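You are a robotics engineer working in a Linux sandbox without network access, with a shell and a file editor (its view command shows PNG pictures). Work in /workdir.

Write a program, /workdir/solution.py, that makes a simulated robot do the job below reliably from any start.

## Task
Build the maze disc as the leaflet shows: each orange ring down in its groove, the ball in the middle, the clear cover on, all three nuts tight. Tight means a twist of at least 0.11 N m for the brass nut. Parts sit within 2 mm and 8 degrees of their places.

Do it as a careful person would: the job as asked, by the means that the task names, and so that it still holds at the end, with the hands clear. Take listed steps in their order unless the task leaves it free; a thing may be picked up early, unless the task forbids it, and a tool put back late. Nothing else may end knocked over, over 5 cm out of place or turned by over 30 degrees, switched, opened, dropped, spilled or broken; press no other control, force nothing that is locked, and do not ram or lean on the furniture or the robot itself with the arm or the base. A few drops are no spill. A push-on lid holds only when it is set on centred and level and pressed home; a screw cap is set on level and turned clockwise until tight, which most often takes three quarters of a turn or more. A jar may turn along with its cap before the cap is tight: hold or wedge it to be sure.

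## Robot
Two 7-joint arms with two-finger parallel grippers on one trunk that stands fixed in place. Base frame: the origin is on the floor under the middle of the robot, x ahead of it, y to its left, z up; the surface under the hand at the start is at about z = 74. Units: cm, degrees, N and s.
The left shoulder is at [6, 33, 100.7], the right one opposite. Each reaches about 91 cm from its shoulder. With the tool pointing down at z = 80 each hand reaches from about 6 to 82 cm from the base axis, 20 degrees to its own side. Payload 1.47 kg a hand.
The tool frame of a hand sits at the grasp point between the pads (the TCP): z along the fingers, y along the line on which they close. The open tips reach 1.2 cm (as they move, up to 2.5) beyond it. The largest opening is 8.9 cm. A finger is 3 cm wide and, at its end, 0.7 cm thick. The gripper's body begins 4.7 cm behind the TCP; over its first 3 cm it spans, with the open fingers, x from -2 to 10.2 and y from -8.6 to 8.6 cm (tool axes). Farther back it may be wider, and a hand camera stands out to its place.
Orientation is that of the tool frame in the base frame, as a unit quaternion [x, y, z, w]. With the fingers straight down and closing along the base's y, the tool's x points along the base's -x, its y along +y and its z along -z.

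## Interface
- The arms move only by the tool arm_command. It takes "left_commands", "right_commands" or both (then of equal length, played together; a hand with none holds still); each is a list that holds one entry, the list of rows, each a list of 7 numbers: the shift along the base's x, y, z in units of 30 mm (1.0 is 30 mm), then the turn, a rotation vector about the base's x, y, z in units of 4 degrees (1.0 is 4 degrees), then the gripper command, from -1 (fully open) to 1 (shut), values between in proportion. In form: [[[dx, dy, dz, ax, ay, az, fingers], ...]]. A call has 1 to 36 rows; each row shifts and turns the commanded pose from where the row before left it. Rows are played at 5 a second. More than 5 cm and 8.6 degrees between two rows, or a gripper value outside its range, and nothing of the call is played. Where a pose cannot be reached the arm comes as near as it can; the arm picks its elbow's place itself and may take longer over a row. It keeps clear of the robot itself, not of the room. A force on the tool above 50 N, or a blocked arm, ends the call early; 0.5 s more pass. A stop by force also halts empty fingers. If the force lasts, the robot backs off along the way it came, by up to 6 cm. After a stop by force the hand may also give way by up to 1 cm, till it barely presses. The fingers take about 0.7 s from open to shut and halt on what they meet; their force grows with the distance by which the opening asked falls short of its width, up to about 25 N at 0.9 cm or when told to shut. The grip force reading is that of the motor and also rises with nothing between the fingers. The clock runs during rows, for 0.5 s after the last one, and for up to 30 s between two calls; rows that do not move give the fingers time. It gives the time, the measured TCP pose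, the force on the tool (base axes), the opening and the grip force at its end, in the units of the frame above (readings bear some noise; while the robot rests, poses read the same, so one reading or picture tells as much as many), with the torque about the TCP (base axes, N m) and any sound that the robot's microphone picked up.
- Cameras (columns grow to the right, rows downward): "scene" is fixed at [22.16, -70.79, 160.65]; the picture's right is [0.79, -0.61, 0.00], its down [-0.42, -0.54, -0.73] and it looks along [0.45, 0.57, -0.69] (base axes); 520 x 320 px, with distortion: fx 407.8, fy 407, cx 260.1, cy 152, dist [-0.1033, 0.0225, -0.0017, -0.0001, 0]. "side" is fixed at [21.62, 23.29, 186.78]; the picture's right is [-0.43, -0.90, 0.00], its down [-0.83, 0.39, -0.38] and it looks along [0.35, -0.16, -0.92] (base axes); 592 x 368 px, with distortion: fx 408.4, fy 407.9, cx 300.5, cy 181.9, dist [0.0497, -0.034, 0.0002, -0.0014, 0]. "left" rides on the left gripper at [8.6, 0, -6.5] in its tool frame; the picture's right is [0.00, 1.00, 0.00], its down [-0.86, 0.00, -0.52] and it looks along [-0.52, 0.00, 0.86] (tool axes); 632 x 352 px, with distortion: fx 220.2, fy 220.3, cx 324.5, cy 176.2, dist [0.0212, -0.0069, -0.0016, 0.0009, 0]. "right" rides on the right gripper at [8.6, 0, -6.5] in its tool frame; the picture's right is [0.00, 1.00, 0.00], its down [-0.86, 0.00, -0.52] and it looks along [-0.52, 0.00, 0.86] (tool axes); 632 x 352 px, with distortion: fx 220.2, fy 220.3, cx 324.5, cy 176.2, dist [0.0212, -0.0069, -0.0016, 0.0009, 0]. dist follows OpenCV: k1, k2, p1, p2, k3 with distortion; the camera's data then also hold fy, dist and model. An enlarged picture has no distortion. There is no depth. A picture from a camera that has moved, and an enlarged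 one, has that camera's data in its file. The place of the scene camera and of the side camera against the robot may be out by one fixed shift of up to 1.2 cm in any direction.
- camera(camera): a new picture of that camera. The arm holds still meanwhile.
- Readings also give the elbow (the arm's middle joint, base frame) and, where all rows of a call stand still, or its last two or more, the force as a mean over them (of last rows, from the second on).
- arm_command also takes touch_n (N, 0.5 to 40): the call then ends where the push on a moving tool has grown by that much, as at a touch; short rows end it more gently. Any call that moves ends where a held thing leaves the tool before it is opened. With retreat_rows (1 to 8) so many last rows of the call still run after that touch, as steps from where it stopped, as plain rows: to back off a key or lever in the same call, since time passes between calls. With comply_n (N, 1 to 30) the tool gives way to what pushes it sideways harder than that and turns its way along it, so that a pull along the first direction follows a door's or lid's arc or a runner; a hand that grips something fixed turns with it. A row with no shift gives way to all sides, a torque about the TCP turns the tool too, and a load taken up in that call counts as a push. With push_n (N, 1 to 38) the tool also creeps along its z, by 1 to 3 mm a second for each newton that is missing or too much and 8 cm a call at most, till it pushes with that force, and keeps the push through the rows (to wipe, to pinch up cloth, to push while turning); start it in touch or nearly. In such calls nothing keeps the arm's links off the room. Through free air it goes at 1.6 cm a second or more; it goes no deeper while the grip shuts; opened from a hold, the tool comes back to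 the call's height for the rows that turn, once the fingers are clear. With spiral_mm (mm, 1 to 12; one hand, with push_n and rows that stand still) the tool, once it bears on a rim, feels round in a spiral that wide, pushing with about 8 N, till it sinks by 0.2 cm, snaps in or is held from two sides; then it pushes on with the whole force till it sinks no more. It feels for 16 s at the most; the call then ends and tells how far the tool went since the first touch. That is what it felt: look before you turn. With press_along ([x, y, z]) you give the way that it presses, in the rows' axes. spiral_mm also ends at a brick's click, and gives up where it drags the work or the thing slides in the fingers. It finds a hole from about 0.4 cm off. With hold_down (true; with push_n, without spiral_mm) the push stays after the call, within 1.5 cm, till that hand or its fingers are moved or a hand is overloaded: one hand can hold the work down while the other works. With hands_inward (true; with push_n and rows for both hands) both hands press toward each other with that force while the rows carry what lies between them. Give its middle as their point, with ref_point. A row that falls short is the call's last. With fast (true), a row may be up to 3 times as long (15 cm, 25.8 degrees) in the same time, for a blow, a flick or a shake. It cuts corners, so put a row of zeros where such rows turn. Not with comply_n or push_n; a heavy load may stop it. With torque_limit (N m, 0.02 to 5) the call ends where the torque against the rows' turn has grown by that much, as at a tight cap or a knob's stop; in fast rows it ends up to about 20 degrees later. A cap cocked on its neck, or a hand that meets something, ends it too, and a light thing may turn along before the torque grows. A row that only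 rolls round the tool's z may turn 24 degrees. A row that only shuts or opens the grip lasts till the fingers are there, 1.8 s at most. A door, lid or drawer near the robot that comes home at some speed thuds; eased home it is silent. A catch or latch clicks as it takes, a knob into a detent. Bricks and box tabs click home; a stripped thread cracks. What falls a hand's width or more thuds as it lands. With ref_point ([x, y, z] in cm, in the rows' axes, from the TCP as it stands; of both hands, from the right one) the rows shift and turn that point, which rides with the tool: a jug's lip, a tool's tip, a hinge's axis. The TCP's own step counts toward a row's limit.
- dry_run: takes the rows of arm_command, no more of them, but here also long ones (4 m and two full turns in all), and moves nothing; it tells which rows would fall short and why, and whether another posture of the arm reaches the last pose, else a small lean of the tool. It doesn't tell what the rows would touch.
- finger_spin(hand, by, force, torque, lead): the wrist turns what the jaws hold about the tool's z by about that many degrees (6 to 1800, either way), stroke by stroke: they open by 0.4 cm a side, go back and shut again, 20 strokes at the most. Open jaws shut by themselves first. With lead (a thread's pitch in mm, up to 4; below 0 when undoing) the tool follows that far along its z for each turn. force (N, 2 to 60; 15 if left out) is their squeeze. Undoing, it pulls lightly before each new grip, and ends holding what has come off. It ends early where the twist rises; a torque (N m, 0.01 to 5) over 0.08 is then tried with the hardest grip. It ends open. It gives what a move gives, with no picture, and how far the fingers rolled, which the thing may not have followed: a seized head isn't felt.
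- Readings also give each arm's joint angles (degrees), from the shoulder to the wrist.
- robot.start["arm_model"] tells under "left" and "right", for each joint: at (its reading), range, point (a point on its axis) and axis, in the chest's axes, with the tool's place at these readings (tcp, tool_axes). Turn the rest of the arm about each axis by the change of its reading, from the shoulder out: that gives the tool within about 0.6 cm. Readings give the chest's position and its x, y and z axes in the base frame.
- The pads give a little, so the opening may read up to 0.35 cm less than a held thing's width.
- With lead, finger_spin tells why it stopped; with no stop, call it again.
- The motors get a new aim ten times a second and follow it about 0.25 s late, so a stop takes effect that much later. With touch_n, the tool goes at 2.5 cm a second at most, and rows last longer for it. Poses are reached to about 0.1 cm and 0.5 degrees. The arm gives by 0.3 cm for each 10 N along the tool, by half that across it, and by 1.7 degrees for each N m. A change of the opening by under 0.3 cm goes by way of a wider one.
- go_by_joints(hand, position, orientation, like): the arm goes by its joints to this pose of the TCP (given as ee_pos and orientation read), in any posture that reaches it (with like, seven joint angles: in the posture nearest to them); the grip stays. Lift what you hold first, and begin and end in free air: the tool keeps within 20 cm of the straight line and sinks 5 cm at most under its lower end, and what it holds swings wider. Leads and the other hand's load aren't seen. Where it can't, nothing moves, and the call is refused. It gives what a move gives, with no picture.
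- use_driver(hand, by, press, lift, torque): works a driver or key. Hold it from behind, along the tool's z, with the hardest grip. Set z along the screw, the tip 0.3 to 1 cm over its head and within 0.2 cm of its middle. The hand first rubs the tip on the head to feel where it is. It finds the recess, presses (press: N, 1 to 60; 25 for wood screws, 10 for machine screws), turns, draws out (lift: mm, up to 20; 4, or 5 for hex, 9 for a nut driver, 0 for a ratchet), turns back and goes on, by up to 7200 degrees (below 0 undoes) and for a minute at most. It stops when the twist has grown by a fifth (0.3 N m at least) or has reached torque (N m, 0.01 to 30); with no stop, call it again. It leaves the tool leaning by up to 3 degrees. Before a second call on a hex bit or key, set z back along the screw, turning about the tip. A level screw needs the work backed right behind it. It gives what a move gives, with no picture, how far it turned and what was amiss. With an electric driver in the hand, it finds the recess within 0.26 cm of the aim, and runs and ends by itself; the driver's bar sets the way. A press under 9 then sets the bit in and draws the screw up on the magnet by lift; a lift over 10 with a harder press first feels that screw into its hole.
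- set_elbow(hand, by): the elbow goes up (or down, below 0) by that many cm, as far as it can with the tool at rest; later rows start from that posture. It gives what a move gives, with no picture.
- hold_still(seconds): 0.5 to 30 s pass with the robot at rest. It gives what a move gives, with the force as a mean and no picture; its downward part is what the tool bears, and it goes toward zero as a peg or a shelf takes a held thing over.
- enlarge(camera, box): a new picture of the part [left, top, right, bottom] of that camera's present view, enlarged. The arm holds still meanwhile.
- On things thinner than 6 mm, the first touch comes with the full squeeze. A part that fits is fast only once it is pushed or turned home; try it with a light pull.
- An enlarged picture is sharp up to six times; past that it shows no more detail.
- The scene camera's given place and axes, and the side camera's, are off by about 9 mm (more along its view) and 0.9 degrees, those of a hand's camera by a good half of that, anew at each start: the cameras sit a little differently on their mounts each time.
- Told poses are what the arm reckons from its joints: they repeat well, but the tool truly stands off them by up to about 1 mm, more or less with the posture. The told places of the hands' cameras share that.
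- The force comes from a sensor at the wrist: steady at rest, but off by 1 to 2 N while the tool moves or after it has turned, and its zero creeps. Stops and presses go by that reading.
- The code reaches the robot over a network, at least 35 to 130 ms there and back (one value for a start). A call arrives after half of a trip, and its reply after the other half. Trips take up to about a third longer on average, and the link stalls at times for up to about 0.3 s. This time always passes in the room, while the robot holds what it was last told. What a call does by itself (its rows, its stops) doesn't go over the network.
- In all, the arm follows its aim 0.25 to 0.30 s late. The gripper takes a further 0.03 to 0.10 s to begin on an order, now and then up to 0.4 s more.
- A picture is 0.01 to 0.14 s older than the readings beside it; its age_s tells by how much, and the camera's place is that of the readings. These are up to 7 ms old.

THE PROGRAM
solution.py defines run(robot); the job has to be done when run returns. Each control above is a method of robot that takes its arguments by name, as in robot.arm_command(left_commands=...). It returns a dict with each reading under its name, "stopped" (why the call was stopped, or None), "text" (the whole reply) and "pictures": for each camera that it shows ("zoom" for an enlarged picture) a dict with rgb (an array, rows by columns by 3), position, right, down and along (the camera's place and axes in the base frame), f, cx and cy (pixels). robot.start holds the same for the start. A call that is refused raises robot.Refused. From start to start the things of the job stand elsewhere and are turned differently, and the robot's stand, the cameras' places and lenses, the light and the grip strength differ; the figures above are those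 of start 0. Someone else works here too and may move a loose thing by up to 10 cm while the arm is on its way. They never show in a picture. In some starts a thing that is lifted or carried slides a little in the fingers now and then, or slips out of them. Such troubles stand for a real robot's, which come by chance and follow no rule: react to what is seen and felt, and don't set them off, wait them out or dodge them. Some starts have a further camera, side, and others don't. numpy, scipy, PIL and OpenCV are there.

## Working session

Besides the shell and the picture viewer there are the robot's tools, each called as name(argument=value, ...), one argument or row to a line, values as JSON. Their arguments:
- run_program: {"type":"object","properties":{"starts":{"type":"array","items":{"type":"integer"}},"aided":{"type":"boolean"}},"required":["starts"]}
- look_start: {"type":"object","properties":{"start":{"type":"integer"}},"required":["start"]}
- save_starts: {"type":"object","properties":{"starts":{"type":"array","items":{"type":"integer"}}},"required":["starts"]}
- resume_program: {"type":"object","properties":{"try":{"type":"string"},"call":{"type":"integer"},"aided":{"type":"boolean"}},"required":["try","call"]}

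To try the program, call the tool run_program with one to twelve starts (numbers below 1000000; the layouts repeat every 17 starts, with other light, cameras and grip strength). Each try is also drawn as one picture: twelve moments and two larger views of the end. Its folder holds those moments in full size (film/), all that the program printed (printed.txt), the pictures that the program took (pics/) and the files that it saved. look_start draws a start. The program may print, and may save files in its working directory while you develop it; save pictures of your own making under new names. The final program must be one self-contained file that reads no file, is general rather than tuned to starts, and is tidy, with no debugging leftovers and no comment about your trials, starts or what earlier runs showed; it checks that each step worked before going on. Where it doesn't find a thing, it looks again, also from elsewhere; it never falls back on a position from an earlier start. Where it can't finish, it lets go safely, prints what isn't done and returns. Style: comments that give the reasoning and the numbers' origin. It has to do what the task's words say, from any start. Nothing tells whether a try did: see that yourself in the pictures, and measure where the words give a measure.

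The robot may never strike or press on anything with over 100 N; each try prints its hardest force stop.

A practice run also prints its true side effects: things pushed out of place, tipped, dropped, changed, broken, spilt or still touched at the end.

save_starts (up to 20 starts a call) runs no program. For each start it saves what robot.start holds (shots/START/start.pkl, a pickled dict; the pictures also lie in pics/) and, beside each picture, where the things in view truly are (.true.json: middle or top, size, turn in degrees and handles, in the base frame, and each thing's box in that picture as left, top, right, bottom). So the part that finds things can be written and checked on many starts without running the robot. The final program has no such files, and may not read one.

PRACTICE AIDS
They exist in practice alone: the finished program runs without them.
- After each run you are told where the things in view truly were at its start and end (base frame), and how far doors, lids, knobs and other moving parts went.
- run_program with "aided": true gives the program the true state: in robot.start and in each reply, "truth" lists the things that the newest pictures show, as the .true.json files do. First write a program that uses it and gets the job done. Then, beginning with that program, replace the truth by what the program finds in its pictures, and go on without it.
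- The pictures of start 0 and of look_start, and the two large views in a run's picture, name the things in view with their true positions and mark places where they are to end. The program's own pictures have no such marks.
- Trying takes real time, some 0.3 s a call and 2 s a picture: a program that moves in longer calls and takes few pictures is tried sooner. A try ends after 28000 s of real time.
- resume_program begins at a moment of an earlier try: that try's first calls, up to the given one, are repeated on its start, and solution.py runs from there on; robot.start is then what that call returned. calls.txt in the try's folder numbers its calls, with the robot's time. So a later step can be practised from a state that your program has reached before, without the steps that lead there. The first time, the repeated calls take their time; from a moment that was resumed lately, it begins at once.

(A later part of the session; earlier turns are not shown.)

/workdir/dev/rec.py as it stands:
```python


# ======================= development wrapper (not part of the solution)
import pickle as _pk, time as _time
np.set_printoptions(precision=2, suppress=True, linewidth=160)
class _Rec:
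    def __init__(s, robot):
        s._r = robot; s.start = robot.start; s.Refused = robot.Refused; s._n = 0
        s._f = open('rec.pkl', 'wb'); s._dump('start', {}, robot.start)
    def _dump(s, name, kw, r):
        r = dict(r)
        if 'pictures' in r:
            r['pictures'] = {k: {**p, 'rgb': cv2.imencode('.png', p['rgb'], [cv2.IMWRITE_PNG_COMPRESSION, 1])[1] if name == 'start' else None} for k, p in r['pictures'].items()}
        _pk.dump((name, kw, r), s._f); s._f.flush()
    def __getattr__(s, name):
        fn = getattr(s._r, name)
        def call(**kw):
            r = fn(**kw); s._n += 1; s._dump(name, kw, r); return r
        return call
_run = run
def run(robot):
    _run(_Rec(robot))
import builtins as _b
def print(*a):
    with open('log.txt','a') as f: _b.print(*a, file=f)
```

View /tmp/m.png

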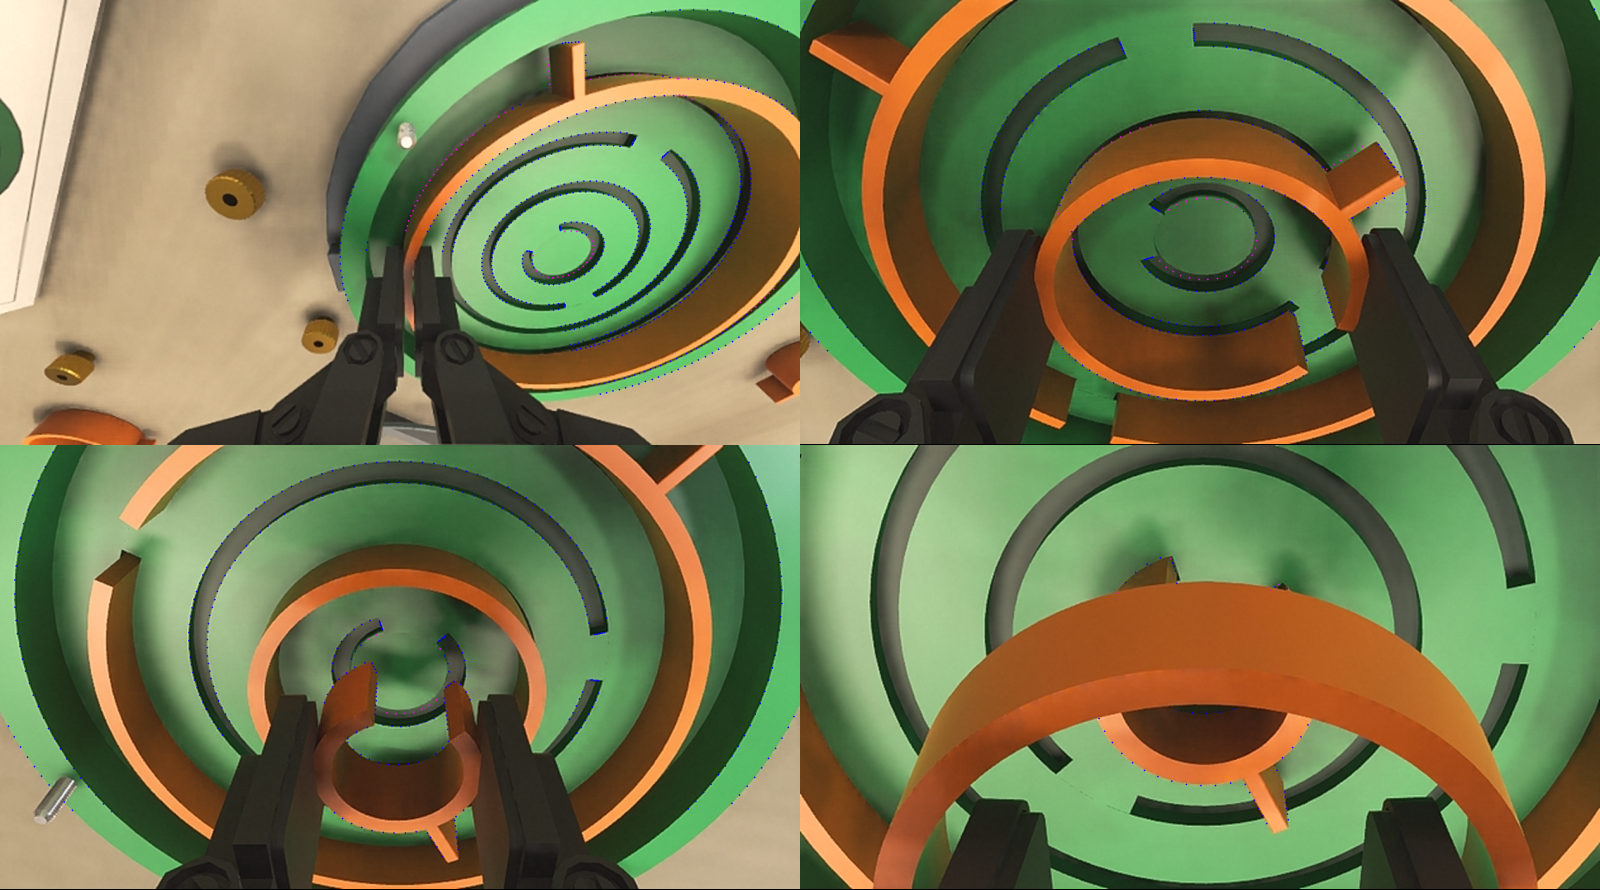

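```bash
cd /workdir; ls; ls src dev runs; wc -l src/*; cat mk.sh; cat src/10_head.py
```

```text
dev
mk.sh
mont.py
pics
runs
shots
solution.py
src
start0
tr.py
dev:
base.py
core.py
e1.py
e2.py
e3.py
e4.py
m1.py
m2.py
m3.py
m4.py
rec.py
rp.py
t1.py
t2.py
t3.py
vis.py
x003.npy

runs:
002_start0
003_start0
004_start0
005_start0
005_start2
006_start1
006_start11
006_start13
006_start14
006_start15
006_start16
006_start3
006_start4
006_start5
006_start6
006_start7
006_start9
007_start0

src:
10_head.py
20_view.py
30_shapes.py
40_arm.py
50_dish.py
  132 src/10_head.py
  260 src/20_view.py
  186 src/30_shapes.py
  147 src/40_arm.py
   62 src/50_dish.py
  787 total
#!/bin/bash
# usage: mk.sh main.py  -> solution.py with recorder
cat src/[1-8]*.py $1 dev/rec.py > solution.py
cat src/[1-8]*.py > dev/core.py
python3 -m pyflakes solution.py 2>/dev/null
"""Build the green maze disc: four rings, the ball, the cover and three nuts.

Units are cm, degrees and N, in the robot's base frame unless a name says otherwise.

The arm whose shoulder is nearer the dish builds. Either arm first moves a part that the
builder cannot take from straight above to a free place where it can. The rings have only
0.3 mm of play, so the hand cameras are calibrated on the dish, and each part is measured
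in the fingers, in one picture with the dish, just before it goes in.
"""
from dataclasses import dataclass, field

import cv2
import numpy as np
from scipy import ndimage
from scipy.optimize import least_squares
from scipy.spatial.transform import Rotation

# ---------------------------------------------------------------------------- the kit
# Sizes were measured in enlarged pictures of the parts. The dish's frame has its origin in
# the middle of its floor and its x toward the stud that the innermost bridge faces.
FLOOR_HEIGHT = 1.5        # of the dish's floor over the table
RIM_HEIGHT = 1.5          # of the rim over that floor
RIM_RADII = (9.0, 10.0)
FIXTURE_RADIUS = 11.4     # the grey plate that the dish is clamped to
GROOVE_DEPTH = 0.3
GROOVE_WIDTH = 0.465
STUD_RADIUS = 9.5         # of the circle that the three studs stand on
STUD_ANGLES = (0.0, 120.0, 240.0)
STUD_TOP = 2.8            # over the floor
STUD_PITCH_MM = 0.8       # the studs are 5 mm thick: M5
RING_HEIGHT = 1.8
RING_WALL = 0.4
FIN_LENGTH, FIN_WIDTH = 1.3, 0.3
BALL_RADIUS = 0.6
COVER_RADIUS, COVER_THICKNESS = 10.15, 0.4
KNOB_RADIUS, KNOB_TOP = 1.0, 1.9
NUT_RADIUS, NUT_HEIGHT, NUT_BORE = 1.0, 1.5, 0.29

# The leaflet's stand leans back behind the dish: its foot, half its width, its run per
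# unit of height and its height.
LEAFLET_FOOT, LEAFLET_HALF_WIDTH, LEAFLET_RUN, LEAFLET_HEIGHT = 19.5, 21.5, 0.66, 27.0

# -------------------------------------------------------------------------- the robot
TABLE_GUESS = 74.0        # from the robot's description; felt before it is relied on
DOWN = np.diag([-1.0, 1.0, -1.0])              # the tool pointing down at yaw 0
CAMERA_AT = np.array([8.6, 0.0, -6.5])         # the hand camera, in the tool frame
CAMERA_AXES = np.array([[0.0, -0.8562, -0.5166], [1.0, 0.0, 0.0], [0.0, -0.5166, 0.8562]])
ARM_STRETCH = 64.9        # shoulder to wrist with a straight elbow, from arm_model
WRIST_BACK, WRIST_ASIDE = 24.7, 7.6            # the wrist's middle from the TCP, likewise
FULL_OPENING = 8.9
UP = np.array([0.0, 0.0, 1.0])


class Trouble(Exception):
    """A step could not be finished."""


# ----------------------------------------------------------------------------- geometry
def turn(vector):
    """The rotation matrix of a rotation vector in degrees."""
    return Rotation.from_rotvec(vector, degrees=True).as_matrix()


def turn_vector(matrix):
    return Rotation.from_matrix(matrix).as_rotvec(degrees=True)


def wrap(angle, period=360.0):
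    return (angle + period / 2) % period - period / 2


def radial(angle):
    """Level unit vectors at these bearings."""
    a = np.radians(angle)
    return np.stack([np.cos(a), np.sin(a), np.zeros_like(a)], axis=-1)


def bearing(vector):
    return np.degrees(np.arctan2(vector[..., 1], vector[..., 0]))


def apart(a, b):
    """The level distance between points."""
    return np.linalg.norm(np.asarray(a)[..., :2] - np.asarray(b)[..., :2], axis=-1)


def swing(a, b):
    """The rotation vector of the shortest turn from direction a to direction b."""
    axis = np.cross(a, b)
    sine = np.linalg.norm(axis)
    return axis / max(sine, 1e-9) * np.degrees(np.arctan2(sine, np.dot(a, b)))


@dataclass
class Pose:
    p: np.ndarray
    R: np.ndarray

    @staticmethod
    def level(p, yaw=0.0):
        return Pose(np.array(p, float), turn(yaw * UP))

    @staticmethod
    def tool(p, yaw, lean=0.0):
        """A tool that points down, then leans about its closing line (away from its camera)."""
        return Pose(np.array(p, float), turn(yaw * UP) @ turn([0.0, -lean, 0.0]) @ DOWN)

    def __matmul__(self, other):
        return Pose(self.p + self.R @ other.p, self.R @ other.R)

    def __call__(self, points):
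        return np.asarray(points, float) @ self.R.T + self.p

    def inverse(self):
        return Pose(-self.R.T @ self.p, self.R.T)

    def shifted(self, by):
        return Pose(self.p + by, self.R)

    def nudged(self, six):
        """Shifted by six[:3] and turned about its own origin by six[3:], in base axes."""
        return Pose(self.p + six[:3], turn(six[3:]) @ self.R)

    @property
    def yaw(self):
        return bearing(turn(swing(self.R[:, 2], UP)) @ self.R[:, 0])

    @property
    def tilt(self):
        return np.linalg.norm(swing(self.R[:, 2], UP))
```

```bash
cd /workdir; cat src/20_view.py
```

```text
def fingertip(opening):
    """How far the tips reach beyond the TCP: they swing on 5.5 cm links, 1.24 when fully open."""
    return np.sqrt(5.5 ** 2 - (opening / 2 - 0.9) ** 2) - 2.96


def finger_blocks(opening):
    """The fingers as boxes in the tool frame: thin ends, thicker backs, and their links."""
    tip, blocks = fingertip(opening), []
    for half_width, thickness, front, back in ((1.6, 0.75, 0.0, 1.6), (1.6, 1.3, 1.3, 6.0),
                                               (1.8, 3.6, 3.8, 8.0)):
        for side in (-1, 1):
            blocks.append([[x, side * (opening / 2 + y), tip - z] for x in (-half_width, half_width)
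                           for y in (-0.05, thickness) for z in (front, back)])
    return np.array(blocks)


# ----------------------------------------------------------------------------- pictures
def remembered(method):
    """Keep what a method of a view computes from its pixels."""
    def wrapper(view, *arguments):
        key = (method.__name__, *arguments)
        if key not in view.derived:
            view.derived[key] = method(view, *arguments)
        return view.derived[key]
    return wrapper


class View:
    """A picture with its camera's geometry.

    mount is how the camera truly sits against its told place: a shift and a rotation
    vector in its own axes. opening is that of the fingers in front of a hand camera.
    """

    def __init__(self, picture, mount=np.zeros(6), opening=None):
        self.rgb = picture["rgb"].astype(np.float32)
        self.height, self.width = self.rgb.shape[:2]
        u, _, vt = np.linalg.svd(np.array([picture[k] for k in ("right", "down", "along")]).T)
        self.told = Pose(np.array(picture["position"], float), u @ vt)
        self.focal = np.array([picture["f"], picture.get("fy", picture["f"])])
        # The given centre counts from the picture's corner, array indices from a pixel's middle.
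        self.centre = np.array([picture["cx"], picture["cy"]]) - 0.5
        self.dist = np.array(picture.get("dist", np.zeros(5)), float)
        self.opening, self.derived = opening, {}
        self.set_mount(mount)

    def set_mount(self, mount):
        self.pose = self.told @ Pose(mount[:3], turn(mount[3:]))
        self.fingers = None

    @property
    def tool(self):
        """The hand's pose, which the camera's data give more finely than the readings do."""
        return self.told @ Pose(CAMERA_AT, CAMERA_AXES).inverse()

    def finger_mask(self):
        if self.fingers is None:
            self.fingers = np.zeros((self.height, self.width), np.uint8)
            for block in finger_blocks(self.opening) if self.opening is not None else ():
                corners = np.round(self.project(self.tool(block))).astype(np.int32)
                cv2.fillConvexPoly(self.fingers, cv2.convexHull(corners), 1)
            self.fingers = cv2.dilate(self.fingers, np.ones((7, 7)))
        return self.fingers

    def behind_fingers(self, points):
        return self.sample(self.finger_mask(), points, 0.0) > 0

    def project(self, points):
        """The pixels of points; those behind or far beside the lens land outside the picture."""
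        q = (np.asarray(points, float) - self.pose.p) @ self.pose.R
        depth = np.maximum(q[..., 2], 1e-3)
        x, y = np.clip(q[..., 0] / depth, -2, 2), np.clip(q[..., 1] / depth, -2, 2)
        k1, k2, p1, p2, k3 = self.dist
        r = x * x + y * y
        gain = 1 + r * (k1 + r * (k2 + r * k3))
        bent = np.stack([x * gain + 2 * p1 * x * y + p2 * (r + 2 * x * x),
                         y * gain + p1 * (r + 2 * y * y) + 2 * p2 * x * y], axis=-1)
        return bent * self.focal + self.centre

    def rays(self, pixels):
        """Unit directions through these pixels."""
        lens = np.array([[self.focal[0], 0, self.centre[0]], [0, self.focal[1], self.centre[1]],
                         [0, 0, 1]])
        flat = cv2.undistortPoints(np.array(pixels, float).reshape(-1, 1, 2), lens, self.dist)
        rays = np.c_[flat.reshape(-1, 2), np.ones(len(flat))] @ self.pose.R.T
        return rays / np.linalg.norm(rays, axis=1, keepdims=True)

    def on_plane(self, pixels, z):
        rays = self.rays(pixels)
        return self.pose.p + rays * ((z - self.pose.p[2]) / rays[:, 2:])

    def scale(self, point):
        """Pixels per cm at that point."""
        return self.focal[0] / max((point - self.pose.p) @ self.pose.R[:, 2], 1.0)

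    def shows(self, points, border=0):
        uv = self.project(points)
        return ((uv >= border) & (uv <= [self.width - 1 - border, self.height - 1 - border])).all(-1)

    def sample(self, image, points, outside=np.nan):
        """What image (of this view's size) holds where these points appear."""
        return pick(image, self.project(points), outside)

    @remembered
    def redness(self):
        """High on the orange rings; about a quarter of that on the table, below 0 on the dish."""
        return self.rgb[..., 0] - self.rgb[..., 1]

    @remembered
    def tint(self, first, second):
        """How much one colour channel outweighs another, against the same on the table.

        Ratios are alike in light and shade, and the table takes out the camera's colour cast.
        """
        a, b = self.rgb[..., first], self.rgb[..., second]
        ratio = (a - b) / (a + b + 20)
        return ratio - np.median(ratio[self.table_pixels()])

    @remembered
    def table_pixels(self):
        """A mask of what looks most like bare wood: light, and warm but not vivid."""
        red, green, blue = np.moveaxis(cv2.blur(self.rgb, (3, 3)), -1, 0)
        mask = (green > 70) & (green < 1.08 * red) & (green > 0.66 * red) & (blue > 0.42 * red) & (blue < 0.92 * green)
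        return mask if mask.mean() > 0.01 else np.ones_like(mask)

    @remembered
    def orange(self):
        """0 to 1. An overexposed top face is tinted only 0.08 more than the table, a side 0.3."""
        return np.clip((self.tint(0, 1) - 0.03) / 0.07, 0, 1)

    @remembered
    def greenness(self):
        return self.rgb[..., 1] - (self.rgb[..., 0] + self.rgb[..., 2]) / 2

    @remembered
    def dish_light(self):
        """High on the dish's lit faces, also where they glare; low in the grooves and beside it."""
        return self.rgb[..., 1] - 0.3 * (self.rgb[..., 0] + self.rgb[..., 2])

    @remembered
    def brightness(self):
        return self.rgb.mean(axis=2)


def pick(image, pixels, outside=np.nan):
    """Interpolated values of an image at pixels (an array with at least two leading axes, or one)."""
    grid = np.asarray(pixels, np.float32)
    flat = grid.reshape(-1, grid.shape[-2], 2)
    values = cv2.remap(np.asarray(image, np.float32), flat, None, cv2.INTER_LINEAR,
                       borderMode=cv2.BORDER_CONSTANT, borderValue=(outside,) * 4)
    return values.reshape(grid.shape[:-1] + image.shape[2:])


def level_grid(centre, half, step, z):
    """Points of a level grid around centre; the array's axes run along x and y."""
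    half_x, half_y = np.broadcast_to(half, 2)
    xs = centre[0] + step * np.arange(-round(half_x / step), round(half_x / step) + 1)
    ys = centre[1] + step * np.arange(-round(half_y / step), round(half_y / step) + 1)
    return np.stack(np.broadcast_arrays(xs[:, None], ys[None, :], z), axis=-1)


def band(inner, outer, step, half=None):
    """A square kernel that averages over an annulus (a disc, with inner = 0)."""
    grid = level_grid((0, 0), half or outer + step, step, 0.0)
    radius = np.linalg.norm(grid, axis=-1)
    kernel = np.clip((outer - radius) / step + 0.5, 0, 1)
    if inner > 0:
        kernel *= np.clip((radius - inner) / step + 0.5, 0, 1)
    return (kernel / kernel.sum()).astype(np.float32)


def blur(image, kernel):
    return cv2.filter2D(np.asarray(image, np.float32), -1, kernel, borderType=cv2.BORDER_REPLICATE)


def peaks(score, least, spacing, most=6):
    """Indices of the highest local maxima, the best first."""
    top = (score >= least) & (score == ndimage.maximum_filter(score, int(spacing) | 1))
    found = []
    for index in sorted(map(tuple, np.argwhere(top)), key=lambda i: -score[i]):
        if all(np.hypot(index[0] - i, index[1] - j) > spacing / 2 for i, j in found):
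            found.append(index)
            if len(found) == most:
                break
    return found


@dataclass
class Edges:
    """Model points, each paired with the line in a picture on which its edge was found."""
    view: View
    points: np.ndarray
    pixels: np.ndarray
    normals: np.ndarray
    scale: float
    sought: int

    def misfit(self, pose):
        """How far each point lies from its edge, in cm at the part."""
        off = self.view.project(pose(self.points)) - self.pixels
        return (off * self.normals).sum(axis=1) / self.scale


def across(view, pose, points, tangents):
    """The pixels of model points, and unit normals of their edges in the picture."""
    uv = view.project(pose(points))
    along = view.project(pose(points + 0.01 * tangents)) - uv
    along /= np.maximum(np.linalg.norm(along, axis=1, keepdims=True), 1e-9)
    return uv, along[:, ::-1] * [1, -1]


def find_edges(view, image, pose, points, uv, normals, reach, least):
    """Look up to reach cm along each normal for the steepest rise of image, of least per pixel."""
    scale = view.scale(pose.p)
    inside = view.shows(pose(points), border=3)
    points, uv, normals = points[inside], uv[inside], normals[inside]
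    if not len(points):
        return Edges(view, points, uv, normals, scale, 0)
    span = np.ceil(max(reach * scale, 1.5)) + 2
    steps = np.arange(-span, span + 0.1, 0.5)
    profile = pick(image, uv[:, None] + normals[:, None] * steps[:, None])
    slope = np.nan_to_num(2 * ndimage.gaussian_filter1d(profile, 1.6, axis=1, order=1, mode="nearest"))
    best = slope[:, 3:-3].argmax(axis=1) + 3
    before, at, after = (slope[np.arange(len(best)), best + k] for k in (-1, 0, 1))
    good = (at > least) & (at >= before) & (at >= after)
    offset = steps[best] + 0.25 * (before - after) / np.minimum(before - 2 * at + after, -1e-6)
    found = uv + normals * offset[:, None]
    return Edges(view, points[good], found[good], normals[good], scale, len(points))


def fit_pose(shape, views, start, sigma, reaches):
    """Fit a shape's edges in these views, searching less far each round.

    sigma says how far the pose may stray from start: shifts along and turns about x, y, z.
    Returns the pose and the share of the edge points that lie on an edge in the pictures.
    """
    six, share = np.zeros(6), 0.0
    for reach in reaches:
        sets = [shape.edges(view, start.nudged(six), reach) for view in views]
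        if sum(len(edges.points) for edges in sets) < 8:
            return start, 0.0
        noise = max(reach / 6, 0.015)

        def residuals(x):
            pose = start.nudged(x)
            misfit = np.concatenate([edges.misfit(pose) for edges in sets]) / noise
            # Cauchy's loss on the edges alone, so that wrong matches cannot pull.
            return np.r_[np.sign(misfit) * np.sqrt(np.log1p(misfit ** 2)), x / sigma]

        six = least_squares(residuals, six, x_scale=np.minimum(sigma, 1.0), max_nfev=12).x
        pose = start.nudged(six)
        hits = sum((abs(e.misfit(pose)) < max(0.05, 0.8 / e.scale)).sum() for e in sets)
        share = hits / sum(edges.sought for edges in sets)
    return start.nudged(six), share


ON_TABLE = np.array([3.0, 3.0, 0.01, 0.02, 0.02, 30.0])     # sigma of a part that lies flat
FREE = np.array([1.0, 1.0, 0.5, 4.0, 4.0, 15.0])            # sigma of a part in any attitude
```

```bash
cd /workdir; cat src/30_shapes.py; cat src/50_dish.py
```

```text
# ------------------------------------------------------------------------------- shapes
def segment(a, b, count):
    """Points along a straight edge, clear of its ends, with their tangents."""
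    a, b = np.array(a, float), np.array(b, float)
    points = a + np.linspace(0.2, 0.8, count)[:, None] * (b - a)
    return points, np.tile((b - a) / np.linalg.norm(b - a), (count, 1))


def arc(radius, z, first=0.0, last=360.0, spacing=0.25):
    """Points along a level arc, with their outward directions."""
    count = max(int(np.radians(last - first) * radius / spacing), 24)
    out = radial(first + (np.arange(count) + 0.5) * (last - first) / count)
    return radius * out + z * UP, out


@dataclass
class Grip:
    """A way to hold a part."""
    hand: Pose            # the tool in the part's frame
    lean: float
    opening: float        # of the fingers on the way down
    width: float          # of what they close on
    cost: float = 0.0


def grip_at(point, depth, yaw, lean, opening, width, cost=0.0):
    """A grip whose pads hold point (in the part's frame) depth cm behind their tips.

    A leaning finger's lower corner leads by up to 1.5 cm, half its width, times the lean's
    sine; the point is then taken nearer to that corner, which stays 0.15 cm over the foot.
    """
    sine, cosine = abs(np.sin(np.radians(lean))), np.cos(np.radians(lean))
    aside = min(0.8, 3 * sine)
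    depth = min(depth, (point[2] - 0.15 - (1.5 - aside) * sine) / cosine)
    hand = Pose.tool(point, yaw, lean)
    held = np.array([np.sign(lean) * aside, 0.0, fingertip(width) - depth])
    return Grip(hand.shifted(-hand.R @ held), lean, opening, width, cost + abs(lean) / 10)


class Ring:
    """One maze ring. Its frame has the origin in the middle of its foot and x through its gap."""

    def __init__(self, name, radius, gap, fin, bridge, bridge_width):
        self.name, self.radius, self.gap, self.fin = name, radius, gap, fin
        self.bridge, self.bridge_width = bridge, bridge_width
        self.inner, self.outer = radius - RING_WALL / 2, radius + RING_WALL / 2
        self.extent, self.height = self.outer + FIN_LENGTH, RING_HEIGHT
        self.seat = Pose.level(-GROOVE_DEPTH * UP, bridge)      # in the dish's frame

        lines = []
        for r in (self.inner, self.outer):
            for z in (0.0, RING_HEIGHT):
                points, out = arc(r, z, gap / 2 + 1, 359 - gap / 2)
                lines.append((points, np.cross(UP, out)))
        for end in radial(np.array([gap / 2, -gap / 2])):
            for r in (self.inner, self.outer):
                lines.append(segment(r * end, r * end + RING_HEIGHT * UP, 8))
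            for z in (0.0, RING_HEIGHT):
                lines.append(segment(self.inner * end + z * UP, self.outer * end + z * UP, 4))
        # The fin stands on the dish's floor, so it ends a groove's depth above the ring's foot.
        out, side = radial(fin), radial(fin + 90) * FIN_WIDTH / 2
        outline = np.array([self.radius * out + side, self.extent * out + side,
                            self.extent * out - side, self.radius * out - side])
        low, high = outline + GROOVE_DEPTH * UP, outline + RING_HEIGHT * UP
        for a, b in ((low[0], low[1]), (low[3], low[2]), (high[0], high[1]), (high[3], high[2]),
                     (low[1], high[1]), (low[2], high[2])):
            lines.append(segment(a, b, 6))
        self.points, self.tangents = (np.vstack(part) for part in zip(*lines))

        ribs = radial(np.linspace(gap / 2, 360 - gap / 2, 49))
        ribs = np.stack([r * ribs + z * UP for r in (self.inner, self.outer)
                         for z in (0.0, RING_HEIGHT)], axis=1)
        self.blocks = np.vstack([np.hstack([ribs[:-1], ribs[1:]]), [np.vstack([low, high])]])

    def silhouette(self, view, pose):
        mask = np.zeros((view.height, view.width), np.uint8)
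        for corners in np.round(view.project(pose(self.blocks)) * 8).astype(np.int32):
            cv2.fillConvexPoly(mask, cv2.convexHull(corners), 1, shift=3)
        return mask

    def edges(self, view, pose, reach):
        """Only the outline counts: creases between faces show or not as the light falls."""
        uv, normals = across(view, pose, self.points, self.tangents)
        mask = self.silhouette(view, pose)
        inward = pick(mask, uv + 2 * normals, 0.0) - pick(mask, uv - 2 * normals, 0.0)
        normals = normals * np.sign(inward)[:, None]
        keep = (abs(inward) > 0.6) & ~view.behind_fingers(pose(self.points))
        # A wide search must not stop at a crease; a narrow one wants the unclipped, unbiased edge.
        image = 60 * cv2.blur(view.orange(), (3, 3)) if reach > 0.16 else view.redness()
        return find_edges(view, image, pose, self.points[keep], uv[keep], normals[keep], reach, least=4.0)

    def grips(self, pose, lean):
        """By the wall, one finger inside, or across the ring if that fits between the fingers."""
        grips = []
        for angle in np.arange(0.0, 360.0, 15.0):
            if self.outer < FULL_OPENING / 2 - 0.5:
                # Both pads need wall under them, and neither may sweep the fin.
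                off_gap = abs(wrap(angle, 180)) - self.gap / 2
                off_fin = abs(wrap(angle - self.fin, 180)) - np.degrees(np.arctan2(1.7, self.outer))
                if min(off_gap, off_fin) > 14:
                    grips.append(grip_at(1.3 * UP, 0.55, angle + 90, lean, min(2 * self.outer + 1.2, FULL_OPENING),
                                         2 * self.outer, 10 / min(off_gap, off_fin)))
            if self.inner > 5 or (self.inner > 3 and lean):
                spare = min(abs(wrap(angle)) - self.gap / 2, abs(wrap(angle - self.fin))) - np.degrees(2.2 / self.radius)
                # The flat inner pad bridges the curve: its corners, 1.5 cm out, touch first.
                width = self.outer - np.sqrt(self.inner ** 2 - 1.4 ** 2)
                if spare > 0:
                    grips += [grip_at((self.outer - width / 2) * radial(angle) + 1.3 * UP, 0.55, angle + side,
                                      lean, 2.0, width, 3 / (spare + 3)) for side in (90, -90)]
        return grips

    def wall_seen(self, view, points):
        """0 to 1 where a wall could stand on these foot points: its foot and its top are orange."""
        orange = view.orange()
        return np.minimum(view.sample(orange, points, 0.0), view.sample(orange, points + RING_HEIGHT * UP, 0.0))

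    def spot(self, view, grid, step):
        """Rough poses of this ring standing on the grid's plane."""
        wall = self.wall_seen(view, grid)
        score = (blur(wall, band(self.inner + 0.05, self.outer - 0.05, step))
                 - blur(wall, band(self.outer + 0.4, self.outer + 0.9, step))
                 - blur(wall, band(max(self.inner - 0.9, 0), self.inner - 0.4, step)))
        return [self.turned(view, Pose.level(grid[index])) for index in peaks(score, 0.4, 3 / step, 2)]

    def turned(self, view, pose):
        """pose, turned about its axis so that gap and fin lie where the picture has them."""
        orange, yaws = view.orange(), np.arange(0.0, 360.0, 1.0)[:, None]

        def seen(radius, angles):
            feet = radius * radial(yaws + angles)
            both = [view.sample(orange, pose(feet + z * UP), 0.5) for z in (GROOVE_DEPTH + 0.1, RING_HEIGHT - 0.1)]
            hidden = view.behind_fingers(pose(feet + RING_HEIGHT / 2 * UP))
            return np.where(hidden, 0.5, np.minimum(*both)).mean(axis=1)

        beside = np.degrees(np.array([0.3, 0.6, 0.9]) / self.radius) + self.gap / 2
        fin_at = self.outer + FIN_LENGTH * np.array([0.4, 0.6, 0.8])
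        score = (seen(self.radius, np.r_[beside, -beside]) - seen(self.radius, self.gap * np.linspace(-0.4, 0.4, 7))
                 + 0.7 * np.mean([seen(r, np.array([self.fin])) for r in fin_at], axis=0))
        return pose @ Pose.level((0, 0, 0), yaws[ndimage.gaussian_filter1d(score, 1, mode="wrap").argmax(), 0])


# In the leaflet's order. The angles: the gap's width, the fin's place from the gap, and the
# place and width of the bridge in the ring's groove.
RINGS = (Ring("largest ring", 7.3, 12.3, -100.0, 70.0, 11.6),
         Ring("large ring", 5.4, 17.0, -175.0, -70.0, 15.8),
         Ring("small ring", 3.5, 27.0, 70.0, 160.0, 25.0),
         Ring("smallest ring", 1.6, 67.3, -140.0, 0.0, 62.0))


class Dish:
    """The dish's edges, each with the direction in which the green lies beside it."""

    def __init__(self, rings=()):
        self.rings = rings        # (ring, pose) of those that may hide something
        lines = []
        for ring in RINGS:
            half = ring.bridge_width / 2
            for sign in (-1, 1):
                points, out = arc(ring.radius + sign * GROOVE_WIDTH / 2, 0.0,
                                  ring.bridge + half + 3, ring.bridge - half + 357)
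                lines.append((points, sign * out))
                end = ring.bridge + sign * half
                points, _ = segment(ring.inner * radial(end), ring.outer * radial(end), 8)
                lines.append((points, np.tile(radial(end - sign * 90), (8, 1))))
        for radius, sign in zip(RIM_RADII, (1, -1)):
            points, out = arc(radius, RIM_HEIGHT, spacing=0.35)
            lines.append((points, sign * out))
        self.points, self.greenward = (np.vstack(part) for part in zip(*lines))

    def edges(self, view, pose, reach):
        uv, normals = across(view, pose, self.points, np.cross(UP, self.greenward))
        green = view.project(pose(self.points + 0.01 * self.greenward)) - uv
        normals = normals * np.sign((green * normals).sum(axis=1))[:, None]
        # The rim's edges are sharp only on the side away from the camera.
        eye = pose.inverse()(view.pose.p)
        far = ((eye - self.points) * self.points)[:, :2].sum(axis=1) < 0
        keep = ((self.points[:, 2] == 0) | far) & ~view.behind_fingers(pose(self.points))
        hidden = np.zeros((view.height, view.width), np.uint8)
        for ring, where in self.rings:
            hidden |= ring.silhouette(view, where)
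        width = int(2 * (reach * view.scale(pose.p) + 2)) | 1
        keep &= pick(cv2.dilate(hidden, np.ones((width, width))), uv, 0.0) == 0
        return find_edges(view, view.dish_light(), pose, self.points[keep], uv[keep], normals[keep],
                          reach, least=4.0)


# ------------------------------------------------------------------- the dish, calibration
def spot_dish(view, floor):
    """The middle of the best green disc of the dish's size, and how well it matches (0 to 1)."""
    step = 0.4
    grid = level_grid((58, 0), (32, 60), step, floor + RIM_HEIGHT / 2)
    green = view.sample(view.greenness() / (view.brightness() + 20), grid, 0.0) > 0.2
    score = blur(green, band(0, 9.5, step)) - blur(green, band(11.5, 14, step))
    best = np.unravel_index(score.argmax(), score.shape)
    return np.r_[grid[best][:2], floor], score[best]


def align_dish(view, near):
    """The dish's level pose in one close view, from the pattern of grooves and bridges.

    An uncalibrated camera may be nearer or farther than told, so heights are tried too.
    """
    step, light = 0.08, view.dish_light()
    pattern = sum(band(r.outer + 0.1, r.outer + 0.5, step, 8.2) + band(r.inner - 0.5, r.inner - 0.1, step, 8.2)
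                  - 2 * band(r.inner, r.outer, step, 8.2) for r in RINGS)
    tries = []
    for rise in np.arange(-3.0, 3.1, 0.3):
        grid = level_grid(near, 12, step, near[2] + rise)
        score = np.where(apart(grid, near) < 4, blur(view.sample(light, grid, 100.0), pattern), -np.inf)
        tries.append((score.max(), grid[np.unravel_index(score.argmax(), score.shape)]))
    centre = max(tries, key=lambda entry: entry[0])[1]
    yaws, offsets = np.arange(0.0, 360.0, 0.5), np.linspace(-0.5, 0.5, 11)
    bridges = sum(view.sample(light, centre + ring.radius * radial(
        yaws[:, None] + ring.bridge + ring.bridge_width * offsets), 0.0).mean(axis=1) for ring in RINGS)
    return Pose.level(centre, yaws[bridges.argmax()])


def calibrate(views, dish, dish_sigma):
    """Find a camera's mount and the dish's level pose together, from views of the empty dish.

    Rolling the wrist between the views tells the two apart. The mount's sigma is the
    robot's stated error. Returns the mount, the dish and the share of edges that fit.
    """
    shape = Dish()
    sigma = np.r_[np.full(6, 0.8), dish_sigma]
    seen = [fit_pose(shape, [view], align_dish(view, dish.p), FREE, (0.3, 0.2, 0.1))[0] for view in views]
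    sets = [shape.edges(view, pose, 0.08) for view, pose in zip(views, seen)]
    start = Pose.level(dish.p, seen[0].yaw) if dish_sigma[3] > 1 else dish

    def unpack(x):
        return x[:6], start.nudged(np.r_[x[6:9], 0, 0, x[9]])

    def residuals(x):
        mount, pose = unpack(x)
        misfits = []
        for edges in sets:
            edges.view.set_mount(mount)
            # A view's errors come from the arm's posture (0.5 mm), so its points count as few.
            misfits.append(edges.misfit(pose) / 0.05 * np.sqrt(12 / max(len(edges.points), 12)))
        return np.r_[np.concatenate(misfits), x / sigma]

    x = least_squares(residuals, np.zeros(10), loss="soft_l1", f_scale=1.0).x
    residuals(x)
    mount, pose = unpack(x)
    share = sum((abs(e.misfit(pose)) < 0.12).sum() for e in sets) / max(sum(e.sought for e in sets), 1)
    return mount, pose, share
```

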